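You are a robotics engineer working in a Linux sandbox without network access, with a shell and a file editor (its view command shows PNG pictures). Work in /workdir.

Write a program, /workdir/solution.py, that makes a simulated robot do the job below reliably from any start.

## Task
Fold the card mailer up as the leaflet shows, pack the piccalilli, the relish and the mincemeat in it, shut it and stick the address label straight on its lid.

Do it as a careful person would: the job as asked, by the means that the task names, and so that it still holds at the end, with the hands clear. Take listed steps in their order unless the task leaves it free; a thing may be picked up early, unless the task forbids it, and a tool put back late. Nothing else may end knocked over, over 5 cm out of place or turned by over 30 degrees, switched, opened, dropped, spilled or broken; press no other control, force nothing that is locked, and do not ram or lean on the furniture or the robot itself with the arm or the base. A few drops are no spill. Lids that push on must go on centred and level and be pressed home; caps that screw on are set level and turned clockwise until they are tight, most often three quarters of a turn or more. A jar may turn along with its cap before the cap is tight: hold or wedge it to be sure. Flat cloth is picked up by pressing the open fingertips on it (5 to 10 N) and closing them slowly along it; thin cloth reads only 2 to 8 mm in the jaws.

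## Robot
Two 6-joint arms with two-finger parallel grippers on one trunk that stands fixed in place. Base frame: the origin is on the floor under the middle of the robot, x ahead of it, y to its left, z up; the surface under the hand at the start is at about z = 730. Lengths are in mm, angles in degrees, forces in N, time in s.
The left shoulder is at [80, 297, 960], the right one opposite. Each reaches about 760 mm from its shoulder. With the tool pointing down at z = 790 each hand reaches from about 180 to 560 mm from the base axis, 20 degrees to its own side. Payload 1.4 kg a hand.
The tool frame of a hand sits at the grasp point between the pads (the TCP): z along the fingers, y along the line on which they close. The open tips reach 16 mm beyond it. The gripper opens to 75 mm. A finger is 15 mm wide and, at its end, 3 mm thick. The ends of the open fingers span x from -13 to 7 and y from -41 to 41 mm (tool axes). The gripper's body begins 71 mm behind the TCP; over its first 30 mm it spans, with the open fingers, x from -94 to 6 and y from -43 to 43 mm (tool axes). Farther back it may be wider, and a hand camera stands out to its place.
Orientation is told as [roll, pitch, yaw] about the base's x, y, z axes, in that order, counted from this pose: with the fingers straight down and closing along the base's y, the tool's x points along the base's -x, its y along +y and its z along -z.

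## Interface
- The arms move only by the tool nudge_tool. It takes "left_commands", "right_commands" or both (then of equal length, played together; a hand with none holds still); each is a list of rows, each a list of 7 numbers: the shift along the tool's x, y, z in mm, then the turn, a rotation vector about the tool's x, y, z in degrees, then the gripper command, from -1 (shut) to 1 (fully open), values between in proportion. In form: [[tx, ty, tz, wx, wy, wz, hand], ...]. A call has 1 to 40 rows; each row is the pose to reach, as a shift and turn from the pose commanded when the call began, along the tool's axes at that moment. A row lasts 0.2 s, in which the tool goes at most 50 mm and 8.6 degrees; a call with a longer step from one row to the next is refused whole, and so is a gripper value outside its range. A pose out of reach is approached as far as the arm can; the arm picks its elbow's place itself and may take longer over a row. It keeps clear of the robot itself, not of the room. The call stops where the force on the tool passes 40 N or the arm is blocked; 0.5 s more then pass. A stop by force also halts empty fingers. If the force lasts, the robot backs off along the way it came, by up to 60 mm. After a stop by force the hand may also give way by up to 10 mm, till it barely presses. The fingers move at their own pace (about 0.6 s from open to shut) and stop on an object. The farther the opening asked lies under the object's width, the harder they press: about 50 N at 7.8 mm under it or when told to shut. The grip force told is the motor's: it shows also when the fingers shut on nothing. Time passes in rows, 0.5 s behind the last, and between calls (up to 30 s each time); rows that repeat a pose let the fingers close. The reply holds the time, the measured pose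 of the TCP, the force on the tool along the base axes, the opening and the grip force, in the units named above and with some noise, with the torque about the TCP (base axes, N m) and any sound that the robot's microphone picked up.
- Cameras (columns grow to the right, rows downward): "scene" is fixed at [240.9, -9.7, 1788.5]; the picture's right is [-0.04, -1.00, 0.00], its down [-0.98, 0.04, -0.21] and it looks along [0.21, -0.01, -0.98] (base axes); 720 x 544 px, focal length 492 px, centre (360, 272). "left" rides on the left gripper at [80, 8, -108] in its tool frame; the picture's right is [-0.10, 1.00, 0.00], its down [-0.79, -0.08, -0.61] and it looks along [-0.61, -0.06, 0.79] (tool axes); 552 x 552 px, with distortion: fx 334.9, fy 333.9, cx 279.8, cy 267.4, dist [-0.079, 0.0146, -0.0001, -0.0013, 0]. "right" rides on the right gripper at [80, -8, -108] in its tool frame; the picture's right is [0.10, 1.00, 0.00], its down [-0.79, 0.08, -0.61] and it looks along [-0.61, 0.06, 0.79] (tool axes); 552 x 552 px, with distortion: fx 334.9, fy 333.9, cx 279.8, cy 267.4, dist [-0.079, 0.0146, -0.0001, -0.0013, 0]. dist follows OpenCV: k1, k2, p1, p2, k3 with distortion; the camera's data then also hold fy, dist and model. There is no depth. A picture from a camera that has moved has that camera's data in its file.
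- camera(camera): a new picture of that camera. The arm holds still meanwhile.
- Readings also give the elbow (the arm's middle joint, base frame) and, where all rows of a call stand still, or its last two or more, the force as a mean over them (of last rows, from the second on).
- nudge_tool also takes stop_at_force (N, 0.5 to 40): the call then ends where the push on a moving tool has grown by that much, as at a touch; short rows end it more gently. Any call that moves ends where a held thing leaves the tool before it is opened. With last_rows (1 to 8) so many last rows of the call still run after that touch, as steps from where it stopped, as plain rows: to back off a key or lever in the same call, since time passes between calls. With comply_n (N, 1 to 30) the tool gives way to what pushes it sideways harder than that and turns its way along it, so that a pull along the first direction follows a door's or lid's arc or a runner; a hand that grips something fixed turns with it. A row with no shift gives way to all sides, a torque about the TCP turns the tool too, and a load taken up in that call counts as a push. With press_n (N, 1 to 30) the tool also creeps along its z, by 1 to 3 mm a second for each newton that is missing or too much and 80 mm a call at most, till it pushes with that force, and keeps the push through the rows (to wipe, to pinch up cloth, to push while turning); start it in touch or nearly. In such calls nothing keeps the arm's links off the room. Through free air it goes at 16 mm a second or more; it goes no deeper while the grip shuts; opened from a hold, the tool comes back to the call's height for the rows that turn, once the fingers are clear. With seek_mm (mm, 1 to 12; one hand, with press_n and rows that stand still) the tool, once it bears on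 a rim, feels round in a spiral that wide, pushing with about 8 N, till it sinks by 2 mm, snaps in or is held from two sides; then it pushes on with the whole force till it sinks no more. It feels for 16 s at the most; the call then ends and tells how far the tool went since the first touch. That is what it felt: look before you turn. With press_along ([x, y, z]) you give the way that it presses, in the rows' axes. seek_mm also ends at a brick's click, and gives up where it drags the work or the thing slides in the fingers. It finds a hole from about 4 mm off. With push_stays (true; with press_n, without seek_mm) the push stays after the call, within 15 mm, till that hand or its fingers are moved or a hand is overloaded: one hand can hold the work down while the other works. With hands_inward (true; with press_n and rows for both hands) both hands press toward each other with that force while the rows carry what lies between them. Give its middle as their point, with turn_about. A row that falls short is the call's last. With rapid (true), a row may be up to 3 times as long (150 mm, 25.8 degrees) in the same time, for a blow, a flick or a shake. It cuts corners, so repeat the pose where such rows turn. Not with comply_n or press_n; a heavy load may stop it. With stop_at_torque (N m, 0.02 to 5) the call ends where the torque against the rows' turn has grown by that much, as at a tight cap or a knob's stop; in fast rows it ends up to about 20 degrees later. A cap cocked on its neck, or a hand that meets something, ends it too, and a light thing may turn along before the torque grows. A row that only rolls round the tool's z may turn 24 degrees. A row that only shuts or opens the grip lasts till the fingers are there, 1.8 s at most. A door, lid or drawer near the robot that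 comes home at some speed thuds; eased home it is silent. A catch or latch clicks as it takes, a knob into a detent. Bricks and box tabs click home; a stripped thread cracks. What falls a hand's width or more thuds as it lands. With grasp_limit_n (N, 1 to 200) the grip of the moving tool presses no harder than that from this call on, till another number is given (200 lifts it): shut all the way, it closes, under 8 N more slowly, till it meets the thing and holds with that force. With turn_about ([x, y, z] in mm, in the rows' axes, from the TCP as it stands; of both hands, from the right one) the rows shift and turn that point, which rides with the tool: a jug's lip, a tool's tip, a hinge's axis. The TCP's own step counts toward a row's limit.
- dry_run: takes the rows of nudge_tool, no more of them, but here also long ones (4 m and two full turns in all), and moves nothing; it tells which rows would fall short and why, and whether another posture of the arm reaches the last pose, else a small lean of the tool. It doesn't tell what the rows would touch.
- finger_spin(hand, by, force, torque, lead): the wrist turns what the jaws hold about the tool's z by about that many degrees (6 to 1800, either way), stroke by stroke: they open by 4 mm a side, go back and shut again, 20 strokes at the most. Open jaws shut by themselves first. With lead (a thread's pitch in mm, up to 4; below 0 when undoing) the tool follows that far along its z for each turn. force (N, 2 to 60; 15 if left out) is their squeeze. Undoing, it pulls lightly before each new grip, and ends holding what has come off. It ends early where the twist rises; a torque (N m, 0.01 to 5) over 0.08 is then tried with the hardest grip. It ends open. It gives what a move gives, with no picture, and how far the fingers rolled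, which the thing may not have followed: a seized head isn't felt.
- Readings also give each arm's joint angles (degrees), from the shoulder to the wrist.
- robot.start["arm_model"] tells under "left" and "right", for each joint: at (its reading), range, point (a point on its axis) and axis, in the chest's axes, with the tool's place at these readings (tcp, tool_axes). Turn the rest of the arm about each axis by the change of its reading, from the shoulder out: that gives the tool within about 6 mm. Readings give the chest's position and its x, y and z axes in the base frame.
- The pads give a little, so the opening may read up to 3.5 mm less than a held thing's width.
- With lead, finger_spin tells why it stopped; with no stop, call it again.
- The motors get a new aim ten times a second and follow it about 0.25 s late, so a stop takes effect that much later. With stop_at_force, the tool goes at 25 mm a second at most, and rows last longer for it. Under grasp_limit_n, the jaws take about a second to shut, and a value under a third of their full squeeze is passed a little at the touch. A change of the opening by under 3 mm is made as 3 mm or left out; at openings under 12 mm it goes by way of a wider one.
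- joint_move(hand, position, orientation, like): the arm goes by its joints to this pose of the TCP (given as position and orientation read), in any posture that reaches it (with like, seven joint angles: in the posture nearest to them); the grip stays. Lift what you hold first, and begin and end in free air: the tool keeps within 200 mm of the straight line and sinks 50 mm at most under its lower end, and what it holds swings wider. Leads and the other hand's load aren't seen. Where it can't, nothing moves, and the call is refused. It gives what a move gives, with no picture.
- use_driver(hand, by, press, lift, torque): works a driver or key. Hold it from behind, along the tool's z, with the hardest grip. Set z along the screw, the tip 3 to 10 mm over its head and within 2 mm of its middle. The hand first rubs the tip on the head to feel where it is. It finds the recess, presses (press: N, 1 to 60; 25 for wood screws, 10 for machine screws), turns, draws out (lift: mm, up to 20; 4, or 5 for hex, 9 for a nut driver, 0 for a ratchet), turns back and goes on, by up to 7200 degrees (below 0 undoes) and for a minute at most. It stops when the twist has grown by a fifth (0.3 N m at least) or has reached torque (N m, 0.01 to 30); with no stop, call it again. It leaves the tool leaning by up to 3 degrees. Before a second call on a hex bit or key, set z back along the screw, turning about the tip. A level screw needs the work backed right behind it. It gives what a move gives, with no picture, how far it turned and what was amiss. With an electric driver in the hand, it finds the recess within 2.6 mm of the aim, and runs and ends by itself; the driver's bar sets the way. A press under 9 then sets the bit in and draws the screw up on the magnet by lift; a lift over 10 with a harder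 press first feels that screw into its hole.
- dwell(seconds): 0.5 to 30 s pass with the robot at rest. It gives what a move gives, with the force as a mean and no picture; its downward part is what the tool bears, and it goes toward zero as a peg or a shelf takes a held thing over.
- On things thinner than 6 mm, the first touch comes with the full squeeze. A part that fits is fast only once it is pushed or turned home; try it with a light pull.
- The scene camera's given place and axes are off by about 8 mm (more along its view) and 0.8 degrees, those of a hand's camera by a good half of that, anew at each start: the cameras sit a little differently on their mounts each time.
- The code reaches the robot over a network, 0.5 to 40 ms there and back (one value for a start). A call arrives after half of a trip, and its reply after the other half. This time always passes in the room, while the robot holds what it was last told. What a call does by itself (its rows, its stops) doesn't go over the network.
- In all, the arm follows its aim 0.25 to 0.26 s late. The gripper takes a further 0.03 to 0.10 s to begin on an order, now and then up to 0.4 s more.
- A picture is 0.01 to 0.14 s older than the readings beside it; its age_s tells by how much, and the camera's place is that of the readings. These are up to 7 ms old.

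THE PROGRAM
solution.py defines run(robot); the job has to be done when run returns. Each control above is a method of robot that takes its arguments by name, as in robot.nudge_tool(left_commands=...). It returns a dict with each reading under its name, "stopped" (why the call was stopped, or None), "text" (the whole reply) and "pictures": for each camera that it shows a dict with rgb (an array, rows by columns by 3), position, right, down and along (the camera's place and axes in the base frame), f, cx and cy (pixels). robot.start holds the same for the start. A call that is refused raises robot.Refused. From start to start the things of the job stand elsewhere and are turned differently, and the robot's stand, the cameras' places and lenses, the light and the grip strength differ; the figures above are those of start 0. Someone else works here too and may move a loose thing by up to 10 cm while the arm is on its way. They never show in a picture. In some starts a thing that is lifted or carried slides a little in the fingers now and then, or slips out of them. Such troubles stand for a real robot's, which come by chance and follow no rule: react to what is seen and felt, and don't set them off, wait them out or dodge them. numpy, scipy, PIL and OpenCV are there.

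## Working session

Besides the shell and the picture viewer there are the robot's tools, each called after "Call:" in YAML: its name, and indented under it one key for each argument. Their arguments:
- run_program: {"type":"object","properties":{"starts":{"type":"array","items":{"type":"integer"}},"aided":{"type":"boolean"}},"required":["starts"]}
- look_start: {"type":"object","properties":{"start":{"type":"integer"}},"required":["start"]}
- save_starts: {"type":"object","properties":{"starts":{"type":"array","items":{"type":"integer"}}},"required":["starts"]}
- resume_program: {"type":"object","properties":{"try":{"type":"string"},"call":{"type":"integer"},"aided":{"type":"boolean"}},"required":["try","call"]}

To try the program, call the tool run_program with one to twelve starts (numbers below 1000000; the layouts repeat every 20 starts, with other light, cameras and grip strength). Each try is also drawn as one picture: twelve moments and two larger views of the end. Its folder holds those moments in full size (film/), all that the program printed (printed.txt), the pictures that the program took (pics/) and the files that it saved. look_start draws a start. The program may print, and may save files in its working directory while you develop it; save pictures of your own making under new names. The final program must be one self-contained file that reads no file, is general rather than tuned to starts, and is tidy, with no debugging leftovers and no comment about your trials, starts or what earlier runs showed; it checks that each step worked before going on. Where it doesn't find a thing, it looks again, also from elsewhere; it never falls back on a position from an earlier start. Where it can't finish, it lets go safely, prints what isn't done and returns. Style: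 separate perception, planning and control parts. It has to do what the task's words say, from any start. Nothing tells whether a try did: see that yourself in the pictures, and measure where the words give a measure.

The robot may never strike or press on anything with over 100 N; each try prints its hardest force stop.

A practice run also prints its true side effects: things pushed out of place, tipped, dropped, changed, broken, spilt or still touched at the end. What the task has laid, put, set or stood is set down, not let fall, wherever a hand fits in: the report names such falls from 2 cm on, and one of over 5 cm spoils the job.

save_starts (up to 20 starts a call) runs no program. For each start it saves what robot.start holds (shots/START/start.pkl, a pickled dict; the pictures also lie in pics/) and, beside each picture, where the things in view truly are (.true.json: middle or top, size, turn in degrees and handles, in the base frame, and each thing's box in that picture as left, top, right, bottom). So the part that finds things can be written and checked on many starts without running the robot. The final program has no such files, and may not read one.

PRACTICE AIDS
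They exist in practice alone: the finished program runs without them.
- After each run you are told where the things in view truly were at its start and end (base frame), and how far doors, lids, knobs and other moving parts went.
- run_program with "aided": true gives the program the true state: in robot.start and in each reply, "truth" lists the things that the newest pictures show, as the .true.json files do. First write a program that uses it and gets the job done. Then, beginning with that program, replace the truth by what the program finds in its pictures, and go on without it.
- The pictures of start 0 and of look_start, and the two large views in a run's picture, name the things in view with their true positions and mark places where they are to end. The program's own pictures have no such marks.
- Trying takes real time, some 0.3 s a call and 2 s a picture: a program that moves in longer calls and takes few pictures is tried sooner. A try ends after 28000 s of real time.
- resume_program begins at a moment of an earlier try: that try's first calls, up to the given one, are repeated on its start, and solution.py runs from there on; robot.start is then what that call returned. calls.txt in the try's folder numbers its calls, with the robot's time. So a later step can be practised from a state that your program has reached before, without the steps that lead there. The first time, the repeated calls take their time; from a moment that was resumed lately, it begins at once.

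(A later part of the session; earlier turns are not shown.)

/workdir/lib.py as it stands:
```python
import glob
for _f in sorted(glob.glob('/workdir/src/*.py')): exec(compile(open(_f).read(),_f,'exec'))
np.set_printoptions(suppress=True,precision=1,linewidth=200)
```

```bash
cd /workdir && ls && wc -l src/*.py x.py solution.py && cat solution.py && cat x.py
```

```text
__pycache__
dev.py
last.sh
lib.py
pics
runs
sh.py
shots
solution.py
src
start0
t.py
t2.py
tab.py
tab2.py
v
x.py
  290 src/a_geom.py
  250 src/b_see.py
  237 src/c_ctl.py
  504 src/d_plan.py
  263 src/e_job.py
  115 x.py
    9 solution.py
 1668 total
import sys; sys.path.insert(0,'/workdir')
from x import *
def run(robot):
    job=self=restore(robot,'053_start2/f'); rig=job.rig; QUIET.add('s')
    job.fold_back_wall(); job.observe({'back wall':86}); save(job,'b')
    job.fold_ears('right'); job.observe({'back wall':70})
    job.fold_ears('left'); job.observe(); save(job,'c')
    job.fold_side_wall('right'); job.observe(); save(job,'right')
if __name__=='__main__': run(None)
# helpers for experiments only
import sys; sys.path.insert(0,'/workdir')
from lib import *
import pickle, json, builtins, os, time
QUIET=set()
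def truth(r):
    return {t['name'].replace('card mailer ','').replace('card mailer','M'):t for t in r.get('truth',[])}
KEYS=['time','_position','_orientation','_ft_force','_moment','_width','_grip_force','_joint','_elbow','chest','joints allow','mean force','stops so far']
def extra(r): return ' | '.join(l for l in r['text'].split('\n') if not any(k in l.split(':')[0] for k in KEYS))
def log(*a):
    if os.getcwd()=='/workdir': return builtins.print(*a)
    with open('log.txt','a') as f: builtins.print(*a,file=f)
class Tap:
    """counts calls so that a saved state can be resumed"""
    def __init__(s,robot,n=0): s._r=robot; s.n=n; s.start=robot.start; s.Refused=robot.Refused; s.seen=truth(robot.start)
    def __getattr__(s,k):
        f=getattr(s._r,k)
        def g(**kw):
            r=f(**kw); s.n+=1; s.seen.update(truth(r))
            if r.get('stopped') or (k=='nudge_tool' and extra(r)): log('   call',s.n,k,extra(r)[:230])
            return r
        return g
def save(job,name):
    r=job.rig.robot; job.rig.robot=None; job.seen=getattr(r,'seen',{})
    d=os.path.basename(os.getcwd())
    pickle.dump((job,r.n),open(('/tmp/fake_' if d=='workdir' else '')+name+'.pkl','wb')); job.rig.robot=r; log('SAVED',name,d,r.n)
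def restore(robot,path):
    job,n=pickle.load(open('/workdir/runs/'+path+'.pkl' if path[0]!='/' else path,'rb'))
    if robot is None:
        job.rig.robot=Fake(n); job.rig.robot.seen=getattr(job,'seen',{}); Rig.send=fake_send; Rig.note=lambda s,r: r
    else:
        job.rig.robot=Tap(robot,n); job.rig.note(robot.start); job.rig.robot.seen={**getattr(job,'seen',{}),**job.rig.robot.seen}
    for a in job.rig.arms.values():
        a.kin.screws=screws(a.kin.points,a.kin.axes)
        for k,v in dict(unsure=False,tip=vec(0,0,16),push=np.zeros(3),opening=37.5*(getattr(a,'grip',1)+1)).items():
            if not hasattr(a,k): setattr(a,k,v)
    if not hasattr(job,'mailer'): job.mailer=Mailer(job.box); job.home=job.box
    return job
class Fake:
    def __init__(s,n): s.n=n; s.t=0
    def camera(s,camera): return {}
    def dwell(s,seconds): s.t+=seconds; s.n+=1
def fake_send(self,commands,**o):
    rows=max(len(c) for c in commands.values()); self.robot.t+=rows*.2+.5; self.robot.n+=1
    for a,c in commands.items():
        g=min(platform_gap(t,a.opening) for t in c)
        if g<3: log('   PLATFORM gap',a.hand,round(g))
        b=self.other(a); g=arms_margin(a,np.array(c),a.opening,Stance(b,b.told[None],b.opening)).min()
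        if g<-10: log('   ARMS',a.hand,round(g),self.robot.n)
        a.told=c[-1]; a.q=a.cal.motor_angles(a.cal.solve(a.wanted),a.lead); a.width=a.opening
    self.reply={**self.reply,'time':round(self.robot.t,1),'truth':[],'stopped':None}
    return None
def isfake(job): return isinstance(job.rig.robot,Fake)
def state(r):
    T=truth(r); m=T.get('M')
    ab=lambda n:''.join(w[0] for w in n.split()) if n!='lid' else 'lid'
    return (f"M{[int(v) for v in m['centre']]} y{m['yaw']:.0f} t{m['tilt']:.0f} " if m else '')+' '.join(f"{ab(n)}={t['now']:.0f}" for n,t in sorted(T.items()) if 'now' in t and abs(t['now'])>1.4)
def at(R,p,pt=(0,0,16)): return pose(R,np.asarray(p,float)-R@np.asarray(pt,float))
def scene(job,s=''):
    r=job.rig.robot.camera(camera='scene'); log('scene',s,state(r)); return r
def felt(a):
    tool,points,axes=a.kin.chain(a.links)
    J=np.cross(axes,apply(tool,a.tip)-points)/1000
    lag=a.lag; eff=a.STIFFNESS*(lag-a.FRICTION*a.way); s=a.STIFFNESS*a.FRICTION
    return np.linalg.lstsq(J/s[:,None],eff/s,rcond=None)[0]
def rep(job,a,s=''):
    if isfake(job) or s.strip() in QUIET: return
    log(s,f't={job.rig.reply["time"]:.0f}',a.hand[0],I(apply(inverse(job.mailer.place),a.at)),'m',I(a.miss),'F',I(felt(a)),f'w{a.width:.0f}',changes(job))
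def describe(t):
    z=t[:3,2]; lean=float(lean_of(t[:3,:3])); tw=math.degrees(math.atan2(z[1],z[0]))
    R=turn(np.cross(heading(tw),Z),lean).T@t[:3,:3]@TOOL_DOWN if lean>.1 else t[:3,:3]@TOOL_DOWN
    return f"{yaw_of(R):.0f}/{lean:.0f}/{tw if lean>.1 else 0:.0f}"
def _note(self,what,arm,cost,tools):
    d=[describe(t) for t in tools]; log('  ',what,arm.hand[0],f'{cost:.0f}',' '.join(x for i,x in enumerate(d) if i==0 or x!=d[i-1]))
Job.note=_note
def _things(self):
    out=[Block(self.home,(107,228),(-395,-277),(-3,73)).edges(12),Block(self.home,(290,330),(-230,230),(-3,250)).edges(20)]
    for n in ('piccalilli','relish','mincemeat'):
        t=self.rig.robot.seen.get(n)
        if t: out.append(np.array([vec(*t['centre'])+21*heading(h)+z*Z for h in range(0,360,30) for z in (0,19)]+[vec(*t['centre'])+19*Z]))
    return np.vstack(out)
def _observe(self,guess=None):
    """truth-based stand-in for vision"""
    self.mailer=self.mailer.bent(guess or {})
    if isfake(self): return
    r=self.rig.robot.camera(camera='scene'); T={**truth(self.rig.reply),**truth(r)}; m=T.get('M'); place=self.mailer.place
    if m:
        ax=[math.degrees(math.atan2(*(np.array(T[n]['axis'][1::-1])*s))) -90 for n,s in(('front wall',1),('back wall',-1)) if n in T]
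        place=flat_pose(m['centre'][0],m['centre'][1],np.mean(ax) if ax else m['yaw']+90,CARD_Z)
    self.mailer=Mailer(place,{**self.mailer.angles,**{n:t['now'] for n,t in T.items() if n in PANELS and 'now' in t}})
    log('observe',f'{yaw_of(place):.1f}',state({'truth':list(T.values())}))
if not hasattr(Job,'things'): Job.things=_things
if not hasattr(Job,'observe'): Job.observe=_observe
Job.report=lambda self,arm,s: rep(self,arm,s)
if not hasattr(Job,'work_place'): Job.work_place=lambda self: self.mailer.place
def why(job,a,t,turns=None,n=6):
    turns=ANY_WAY if turns is None else turns
    c=t.liking(turns) if t.liking else np.zeros(len(turns)); ok=np.isfinite(c); tools=touching(turns,t)[ok]
    q=a.cal.solve(tools); sl=a.kin.slack(q); room=Room([t.mailer],job.things()); cloud=room.cloud; f,r=margins(a,tools,t.width,room)
    print(t.point,'liked',ok.sum(),'reach',(sl>4).sum(),'room',((sl>4)&(r>-8)).sum())
    for i in np.argsort(-np.minimum(2*(sl-4),r+8))[:n]:
        T=tools[i:i+1]; b=a.kin.forearm(T)
        print('  ',describe(tools[i]),'slack',round(sl[i]),q[i].round(0),'fing',round(f[i]),'rest',round(r[i]),'plat',round(platform_gap(tools[i],t.width)),'platball',round((PLATFORM.distance(b)-Kinematics.RADII).min()),'body',hand_gaps(T,t.width,cloud)[1].round(0),'ball',ball_gaps(b,cloud).round(0))
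Job.checkpoint=lambda self,n: save(self,n)

_last={}
def changes(job):
    w=state(job.rig.reply).replace(', ',',').split(); out=[]
    for t in w:
        k=t.split('=')[0] if '=' in t else t[0]
        if _last.get(k)!=t: out.append(t)
        _last[k]=t
    return ' '.join(out)

def I(v): return ','.join(str(int(round(x))) for x in v)
```

```bash
cd /workdir && cat src/a_geom.py src/c_ctl.py
```

```text
import math
import re
from collections import namedtuple
from functools import lru_cache

import numpy as np
import cv2
from scipy.optimize import least_squares
from scipy.sparse.csgraph import dijkstra
from scipy.spatial.transform import Rotation

# ======================================================================
# Geometry
# ======================================================================

X, Y, Z = np.eye(3)
HANDS = ("left", "right")
TOOL_DOWN = np.diag([-1.0, 1.0, -1.0])


def vec(*values):
    return np.array(values, float)


def unit(v):
    v = np.asarray(v, float)
    return v / np.linalg.norm(v)


def turn(axis, degrees):
    return cv2.Rodrigues(unit(axis) * np.radians(degrees))[0]


def rotvec(matrix):
    return Rotation.from_matrix(matrix).as_rotvec(degrees=True)


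def from_rotvec(degrees):
    return cv2.Rodrigues(np.radians(np.asarray(degrees, float)))[0]


def pose(rotation=None, position=(0, 0, 0)):
    out = np.eye(4)
    if rotation is not None:
        out[:3, :3] = rotation
    out[:3, 3] = position
    return out


def inverse(t):
    return pose(t[:3, :3].T, -t[:3, :3].T @ t[:3, 3])


def apply(t, points):
    return np.asarray(points, float) @ t[:3, :3].T + t[:3, 3]


def twist(values):
    """The pose with this shift (mm) and rotation vector (degrees)."""
    return pose(from_rotvec(values[3:6]), values[:3])


def untwist(t):
    return np.r_[t[:3, 3], rotvec(t[:3, :3])]


def about(point, axis, degrees):
    r = turn(axis, degrees)
    return pose(r, point - r @ point)


def blend(a, b, share):
    step = rotvec(a[:3, :3].T @ b[:3, :3])
    return pose(a[:3, :3] @ from_rotvec(step * share), a[:3, 3] + (b[:3, 3] - a[:3, 3]) * share)


def flat_pose(x, y, yaw, z=0.0):
    return pose(turn(Z, yaw), (x, y, z))


def heading(degrees):
    return vec(np.cos(np.radians(degrees)), np.sin(np.radians(degrees)), 0)


def tool_axes(spin=0.0, lean=0.0, toward=0.0):
    """Fingers down, spun about the vertical, then leant so that they point toward a heading."""
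    return turn(np.cross(heading(toward), Z), lean) @ turn(Z, spin) @ TOOL_DOWN


def screws(points, axes):
    """For each axis through a point, how a pose changes as it turns about that axis."""
    out = np.zeros((len(axes), 4, 4))
    out[:, :3, :3] = np.cross(np.eye(3), axes[:, None])
    out[:, :3, 3] = np.cross(points, axes)
    return out


class Kinematics:
    """Forward and inverse kinematics of one arm, from the robot's arm model."""

    JOINTS = [0, 1, 3, 4, 5, 6]
    RADII = vec(32, 32, 32, 32, 46, 40, 40, 40, 40)

    def __init__(self, model, chest):
        self.at = np.array(model["at"])[self.JOINTS]
        self.range = np.array(model["range"])[self.JOINTS]
        self.points = apply(chest, np.array(model["point"])[self.JOINTS])
        self.axes = np.array([unit(a) for a in np.array(model["axis"])[self.JOINTS] @ chest[:3, :3].T])
        self.screws = screws(self.points, self.axes)
        axes = Rotation.from_matrix(np.array(model["tool_axes"]).T).as_matrix()
        self.tool = chest @ pose(axes, model["tcp"])
        self.base, shoulder, elbow, wrist = self.points[:4]
        centre = self.points[5] + self.axes[5] * ((self.points[4] - self.points[5]) @ self.axes[5])
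        self.centre = apply(inverse(self.tool), centre)
        self.shoulder = vec(np.linalg.norm((shoulder - self.base)[:2]), shoulder[2])
        self.links = [np.linalg.norm(b - a) for a, b in ((shoulder, elbow), (elbow, wrist), (wrist, centre))]
        self.zero = self.angles(self.tool)
        self.signs = np.sign([(self.angles(self.forward(self.at + step)) - self.zero) @ step for step in np.eye(6)])

    def chain(self, q):
        """The tool's pose, and a point on each joint's axis and its direction."""
        angles = np.radians(q - self.at)[..., None, None]
        turns = np.eye(4) + np.sin(angles) * self.screws + (1 - np.cos(angles)) * (self.screws @ self.screws)
        for i in range(1, 6):
            turns[..., i, :, :] = turns[..., i - 1, :, :] @ turns[..., i, :, :]
        points, axes = (np.einsum("...kij,kj->...ki", turns[..., :3, :3], v) for v in (self.points, self.axes))
        return turns[..., 5, :, :] @ self.tool, points + turns[..., :3, 3], axes

    def forward(self, q):
        return self.chain(q)[0]

    def angles(self, t):
        """The arm's angles for tool poses, elbow up; beyond its reach the elbow's comes out below zero."""
        upper, fore, hand = self.links
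        r = t[..., :3, :3]
        dx, dy, dz = (r @ self.centre + t[..., :3, 3] - (self.base[0], self.base[1], self.shoulder[1])).T
        swing = np.arctan2(dy, dx)
        c, s = np.cos(swing), np.sin(swing)
        side = c * r[..., 1, :].T - s * r[..., 0, :].T
        pitch = np.arctan2(c * r[..., 0, 2] + s * r[..., 1, 2], -r[..., 2, 2])
        far = np.hypot(dx, dy) - self.shoulder[0] - hand * np.sin(pitch)
        high = dz + hand * np.cos(pitch)
        bend = (far * far + high * high - upper * upper - fore * fore) / (2 * upper * fore)
        elbow = np.arccos(np.clip(bend, -1, 1)) + np.minimum(1 - bend, 0)
        raised = np.arctan2(high, far) + np.arctan2(fore * np.sin(elbow), upper + fore * np.cos(elbow))
        return np.degrees([swing, raised, elbow, pitch - raised + elbow, np.arcsin(np.clip(side[2], -1, 1)),
                           np.arctan2(side[0], side[1])]).T

    def solve(self, t):
        return self.at + self.signs * (self.angles(t) - self.zero)

    def slack(self, q):
        """Degrees to the nearest joint limit; a nearly straight or tightly folded elbow counts as one."""
        elbow = q[..., 2]
        return np.minimum(np.minimum(q - self.range[:, 0], self.range[:, 1] - q).min(-1),
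                          np.minimum(elbow - 22, 160 - elbow))

    def forearm(self, t):
        """The middles of balls (see RADII) that stand for the wrist, its motor and the forearm, for each tool pose."""
        swing, raised, elbow, wrist = np.radians(self.angles(t)).T[:4, :, None]
        slope, pitch = raised - elbow, wrist + raised - elbow
        ahead = np.cos(swing) * X + np.sin(swing) * Y
        centre = t[:, :3, :3] @ self.centre + t[:, :3, 3]
        up, out = Z * np.cos(pitch) - ahead * np.sin(pitch), Z * np.sin(pitch) + ahead * np.cos(pitch)
        joint, along = centre + self.links[2] * up, ahead * np.cos(slope) + Z * np.sin(slope)
        return np.stack([centre, centre + 36 * out, centre + 70 * out, centre + 37 * up - 10 * out]
                        + [joint - back * along for back in (-8, 50, 100, 160, 220)], 1)

    def weight(self, q):
        """The torque of the arm's own weight on each joint (N m), roughly."""
        tool, points, axes = self.chain(q)
        masses = ((0.8, apply(tool, (-44, 0, -90)), 6), (0.4, points[4], 4),
                  (1.0, points[2:4].mean(0), 3), (1.4, points[1:3].mean(0), 2))
        torque = np.zeros(6)
        for mass, place, count in masses:
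            arms = place - points[:count]
            torque[:count] += 0.00981 * mass * (axes[:count, 1] * arms[:, 0] - axes[:count, 0] * arms[:, 1])
        return torque


# ----------------------------------------------------------------------
# The mailer: its origin is the middle of its floor's upper face, x points to the lid, y to the left
# ----------------------------------------------------------------------

THICK = 3.0
SIDES = {"left": 1, "right": -1}


def other_side(side):
    return "left" if side == "right" else "right"


def mirrored(half):
    half = np.array(half, float)
    return np.vstack([half, half[::-1] * (1, -1)])


def lift(points, z=0.0):
    return np.c_[points, np.full(len(points), z)]


def along_outline(outline, spacing, shortest=0.0):
    """Points along a closed outline, and its direction at each."""
    points, tangents = [], []
    for a, b in zip(outline, np.roll(outline, -1, 0)):
        length = np.linalg.norm(b - a)
        if length > max(shortest, 1e-6):
            count = max(1, int(length / spacing))
            share = (np.arange(count) + 0.5) / count
            points.append(a + share[:, None] * (b - a))
            tangents.append(np.tile((b - a) / length, (count, 1)))
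    return np.vstack(points), np.vstack(tangents)


class Panel:
    """A piece of the blank, as it lies flat, and the crease by which it hangs on its parent."""

    def __init__(self, parent, crease, outward, outline):
        self.parent, self.outward = parent, np.asarray(outward, float)
        self.hinge = self.outward * crease - Z * THICK / 2
        self.axis = np.cross(self.outward, Z)
        self.outline = np.array(outline, float)
        low, high = self.outline.min(0), self.outline.max(0)
        grid = np.mgrid[low[0] + 6:high[0]:13, low[1] + 6:high[1]:13].reshape(2, -1).T
        self.cloud = lift(np.vstack([along_outline(self.outline, 7.0)[0], grid[self.covers(grid)]]), -THICK / 2)

    def covers(self, points):
        a, b = self.outline, np.roll(self.outline, -1, 0)
        x, y = points[:, :1], points[:, 1:2]
        beside = (a[:, 1] > y) != (b[:, 1] > y)
        cut = a[:, 0] + (y - a[:, 1]) * (b[:, 0] - a[:, 0]) / np.where(a[:, 1] == b[:, 1], 1, b[:, 1] - a[:, 1])
        return np.sum(beside & (x < cut), 1) % 2 == 1


def cut_panels():
    ear = np.array([(52.9, 87.4), (52.9, 130), (58.3, 134.3), (86.1, 134.3), (100.5, 109.3), (102, 87.4)])
    wing = np.array([(106, 79), (108.1, 86.9), (111.4, 93.8), (117.3, 101.2), (126.4, 109.3), (137.3, 116.6),
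                     (148.5, 122.9), (181.4, 122.9), (196.9, 79)])
    outer = mirrored([(90.7, 52.7), (143.8, 52.7)])[:, ::-1]
    top = mirrored([(143.8, 48.9), (150.6, 48.5)])[:, ::-1]
    inner = mirrored([(150.6, 48.5), (200.7, 45.7), (200.7, 9.5), (203.6, 9)])[:, ::-1]
    panels = {
        "base": Panel(None, 0, X, mirrored([(-51.5, 90.7), (51.5, 90.7)])),
        "front wall": Panel("base", 51.5, -X, mirrored([(-93.7, 0.1), (-95, 5), (-98.8, 8.9), (-104, 10.3),
                                                        (-104, 87.7), (-51.5, 87.7)])),
        "back wall": Panel("base", 51.5, X, mirrored([(51.5, 87.7), (104, 87.7)])),
        "lid": Panel("back wall", 104, X, mirrored([(104, 79.5), (202, 79.5)])),
        "tuck flap": Panel("lid", 202, X, mirrored([(202, 74.7), (227.9, 74.7), (235.8, 73.2), (243.1, 68.4),
                                                    (248.1, 61.2), (249.7, 52.4)]))}
    for side, s in SIDES.items():
        panels[side + " front ear"] = Panel("front wall", 87.4, s * Y, ear * (-1, s))
        panels[side + " back ear"] = Panel("back wall", 87.4, s * Y, ear * (1, s))
        panels[side + " lid wing"] = Panel("lid", 79, s * Y, wing * (1, s))
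        panels[side + " outer wall"] = Panel("base", 90.7, s * Y, outer * (1, s))
        panels[side + " wall top"] = Panel(side + " outer wall", 143.8, s * Y, top * (1, s))
        panels[side + " inner wall"] = Panel(side + " wall top", 150.6, s * Y, inner * (1, s))
    return panels


PANELS = cut_panels()


class Mailer:
    """The mailer's place and the angles of its creases."""

    def __init__(self, place, angles=None):
        self.place = place
        self.angles = {**dict.fromkeys(PANELS, 0.0), **(angles or {})}
        self.frames = {"base": place}
        for name, panel in list(PANELS.items())[1:]:
            self.frames[name] = self.frames[panel.parent] @ about(panel.hinge, panel.axis, self.angles[name])

    def bent(self, angles):
        return Mailer(self.place, {**self.angles, **angles})

    def moved(self, place):
        return Mailer(place, self.angles)

    def point(self, name, *flat):
        return apply(self.frames[name], flat)

    def direction(self, name, flat):
        return self.frames[name][:3, :3] @ flat

    def cloud(self, without=()):
        return np.vstack([apply(self.frames[name], panel.cloud) for name, panel in PANELS.items() if name not in without])

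    def on_face(self, name, *flat):
        """A point of a panel's outer face, and the direction in which a push there folds the panel."""
        return self.point(name, *flat, -THICK), self.direction(name, Z)


# ======================================================================
# Control
# ======================================================================

class Trouble(Exception):
    """A step that could not be done."""


class Arm:
    """One arm: turns wanted true poses into commands that allow for its errors and its joints' friction."""

    FRICTION = vec(0.38, 0.87, 0.9, 0.76, 0.7, 0.55)
    STIFFNESS = np.radians([80, 80, 80, 10, 10, 10])

    def __init__(self, hand, start):
        self.hand = hand
        self.side = 1 if hand == "left" else -1
        chest = pose(np.array(start["chest axes"]).T, start["chest position"])
        self.kin = Kinematics(start["arm_model"][hand], chest)
        self.note(start)
        self.cal = Calibration(self.kin, inverse(self.read) @ View(start["pictures"][hand]).given)
        self.opening = 75.0
        self.tip = vec(0, 0, 16)
        self.bias = vec(0, -0.05, -0.22, -0.05, 0, 0)
        self.unsure = False
        self.restart()

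    def note(self, reply):
        h = self.hand
        axes = Rotation.from_euler("xyz", reply[h + "_orientation"], degrees=True).as_matrix() @ TOOL_DOWN
        self.read = pose(axes, reply[h + "_position"])
        self.q = self.kin.solve(self.read)
        self.width = reply[h + "_width"]
        self.force = np.array(reply[h + "_ft_force"])

    def restart(self):
        """Goes on from where the arm stands."""
        self.told, self.way, self.trim = self.read, np.zeros(6), np.zeros(6)
        self.wanted, self.push = self.pose, np.zeros(3)

    @property
    def lag(self):
        return self.kin.solve(self.told) - self.q - self.bias

    @property
    def lead(self):
        return np.tanh(self.lag / 0.3)

    @property
    def links(self):
        effort = self.STIFFNESS * (self.lag - np.clip(self.lag, -self.FRICTION, self.FRICTION))
        return self.cal.link_angles(self.q, self.lead) - self.cal.GIVE * effort

    @property
    def pose(self):
        return self.cal.tool(self.links)

    @property
    def at(self):
        return apply(self.pose, self.tip)

    def effort(self, links, push):
        """The joints' torques with which the fingertip exerts this force."""
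        tool, points, axes = self.kin.chain(links)
        tip = tool[..., :3, :3] @ self.tip + tool[..., :3, 3]
        return np.sum(axes * np.cross(tip[..., None, :] - points, push), -1) / 1000

    def straining(self, tools, push):
        """These poses, and those toward which the arm strains while it exerts a force there."""
        links = self.cal.solve(tools)
        return np.array([tools, self.cal.tool(links + self.effort(links, push) / self.STIFFNESS)])

    def command(self, tool, push):
        links = self.cal.solve(tool)
        if self.kin.slack(self.cal.motor_angles(links, 0)) < 0:
            raise Trouble(f"the {self.hand} hand cannot reach {np.round(tool[:3, 3])}")
        self.way = np.clip(self.way + (links - self.cal.solve(self.wanted)) / 0.1, -1, 1)
        self.wanted, self.push = tool, push
        effort = self.effort(links, push)
        lag = self.FRICTION * self.way + effort / self.STIFFNESS
        motors = self.cal.motor_angles(links, np.tanh(lag / 0.3)) + self.cal.GIVE * effort
        return self.kin.forward(motors + lag + self.bias + self.trim)

    def insist(self):
        """Adds to the coming commands what the joints lack under a load."""
        limit = vec(3, 3, 3, 10, 10, 5)
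        self.trim = np.clip(self.trim + self.cal.solve(self.wanted) - self.links, -limit, limit)

    @property
    def miss(self):
        """How far the fingertip is from where it should be."""
        return self.at - apply(self.wanted, self.tip)

    def correct(self):
        """Alters the next command so that each joint makes up what it lacks."""
        lack = self.cal.solve(self.wanted) - self.links
        along = (lack * self.way > 0) & (np.abs(self.way) > 0.9)
        fix = np.abs(lack) > vec(0.06, 0.06, 0.08, 0.12, 0.15, 0.3)
        self.trim = np.clip(np.where(fix, np.where(along, self.trim + lack, 0), self.trim), -0.8, 0.8)
        self.way = np.where(fix, np.sign(lack), self.way)


def straight(start, poses, step=30.0, swing=6.0):
    out = []
    for goal in poses:
        gap = untwist(inverse(start) @ goal)
        count = int(max(np.linalg.norm(gap[:3]) / step, np.linalg.norm(gap[3:]) / swing)) + 1
        out += [blend(start, goal, (i + 1) / count) for i in range(count)]
        start = goal
    return out


def by_joints(arm, start, goal):
    a, b = arm.cal.solve(start), arm.cal.solve(goal)
    count = int(np.abs(b - a).max() / 4) + 1
    return straight(start, [arm.cal.tool(a + (b - a) * (i + 1) / count) for i in range(count)], 35.0, 7.0)


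class Rig:
    """Both arms and the cameras."""

    def __init__(self, robot):
        self.robot = robot
        self.arms = {hand: Arm(hand, robot.start) for hand in HANDS}
        self.left, self.right = self.arms["left"], self.arms["right"]
        self.reply = robot.start

    def other(self, arm):
        return self.right if arm is self.left else self.left

    def note(self, reply):
        self.reply = reply
        for arm in self.arms.values():
            arm.note(reply)
        return reply

    def look(self, arm):
        self.shot = self.robot.camera(camera=arm.hand)
        view = View(self.shot["pictures"][arm.hand])
        view.pose = arm.pose @ arm.cal.mount
        return view

    def send(self, commands, **options):
        """Runs lists of commanded poses, one for each arm, row by row together; tells the row that failed, if any."""
        count = max(len(c) for c in commands.values())
        for first in range(0, count, 40):
            rows = {}
            for arm, poses in commands.items():
                part = [poses[min(i, len(poses) - 1)] for i in range(first, min(first + 40, count))]
                rows[arm.hand + "_commands"] = [[*map(float, untwist(inverse(arm.told) @ t)), float(arm.opening / 37.5 - 1)]
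                                                for t in part]
                arm.told = part[-1]
            reply = self.note(self.robot.nudge_tool(**rows, **options))
            if reply["stopped"] or "out of reach" in reply["text"]:
                for arm in self.arms.values() if reply["stopped"] else commands:
                    arm.restart()
                    arm.unsure = True
                row = re.search(r"row (\d+)", reply["text"])
                return first + (int(row[1]) - 1 if row else 0)
        return None

    def anchor(self, arm):
        """After a call that ended early, gives the arm a command that is known again."""
        here = arm.read
        angles = Rotation.from_matrix(here[:3, :3] @ TOOL_DOWN).as_euler("xyz", degrees=True)
        try:
            self.note(self.robot.joint_move(hand=arm.hand, position=here[:3, 3].tolist(), orientation=angles.tolist()))
        except self.robot.Refused:
            return
        arm.told, arm.unsure = here, False

    def play(self, paths, pushes=None, rest=2, tries=3, **options):
        """Moves arms along lists of true poses, together; pushes lists the force to exert at each."""
        for arm in paths:
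            if arm.unsure:
                self.anchor(arm)
        before = {arm: (arm.wanted, arm.way, arm.push) for arm in self.arms.values()}
        pushes = {**{arm: np.zeros((len(path), 3)) for arm, path in paths.items()}, **(pushes or {})}
        try:
            commands = {arm: [arm.command(*aim) for aim in zip(path, pushes[arm])] for arm, path in paths.items()}
        except Trouble:
            for arm, state in before.items():
                arm.wanted, arm.way, arm.push = state
            raise
        count = max(len(c) for c in commands.values())
        even, sources = {arm: [] for arm in commands}, []
        last = {arm: arm.told for arm in commands}
        for i in range(count + rest):
            goals = {arm: c[min(i, len(c) - 1)] for arm, c in commands.items()}
            split = max(len(straight(last[arm], [goals[arm]], 48.0, 8.4)) for arm in goals)
            for arm in goals:
                even[arm] += [blend(last[arm], goals[arm], (k + 1) / split) for k in range(split)]
            sources += [i] * split
            last = goals
        failed = self.send(even, **options)
        if failed is None or not self.reply["stopped"]:
            return failed is None
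        for arm in set(before) - set(paths) if tries > 1 else ():
            self.play({arm: [before[arm][0]]}, {arm: [before[arm][2]]}, tries=1)
        left = [{arm: rows[min(sources[failed], len(rows) - 1):] for arm, rows in d.items()} for d in (paths, pushes)]
        return tries > 1 and self.play(*left, rest, tries - 1, **options)

    def move(self, arm, *poses, step=25.0, swing=6.0, width=None, push=(0, 0, 0), **options):
        arm.opening = arm.opening if width is None else width
        path = straight(arm.wanted, poses, step, swing)
        path += path[-1:] * (int(np.linalg.norm(arm.push - push) / 3) + 1 - len(path))
        return self.play({arm: path}, {arm: np.linspace(arm.push, push, len(path) + 1)[1:]}, **options)

    def drive(self, arm, tools, pushes, step=12.0, swing=6.0, **options):
        """Moves the fingertip through poses, exerting a force at each."""
        path, forces = [], []
        for before, tool, old, push in zip([arm.wanted] + list(tools), tools, [arm.push] + list(pushes), pushes):
            gap = untwist(inverse(before) @ tool)
            far = np.linalg.norm(apply(tool, arm.tip) - apply(before, arm.tip))
            count = int(max(far / step, np.linalg.norm(gap[3:]) / swing, np.linalg.norm(push - old) / 3)) + 1
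            ends = [t @ pose(None, arm.tip) for t in (before, tool)]
            path += [blend(*ends, (i + 1) / count) @ pose(None, -arm.tip) for i in range(count)]
            forces += list(np.linspace(old, push, count + 1)[1:])
        return self.play({arm: path}, {arm: forces}, **{"rest": 1, **options})

    def travel(self, arm, goal):
        return self.play({arm: by_joints(arm, arm.wanted, goal)})

    def settle(self, arm, within=0.8):
        """Brings a free hand closer to the pose wanted."""
        for _ in range(3):
            if np.linalg.norm(arm.pose[:3, 3] - arm.wanted[:3, 3]) < within:
                break
            arm.correct()
            self.play({arm: [arm.wanted]})
        arm.trim = arm.trim * 0.5

    def grip(self, arm, width, rows=3, **options):
        arm.opening = width
        self.send({arm: [arm.told] * rows}, **options)
```

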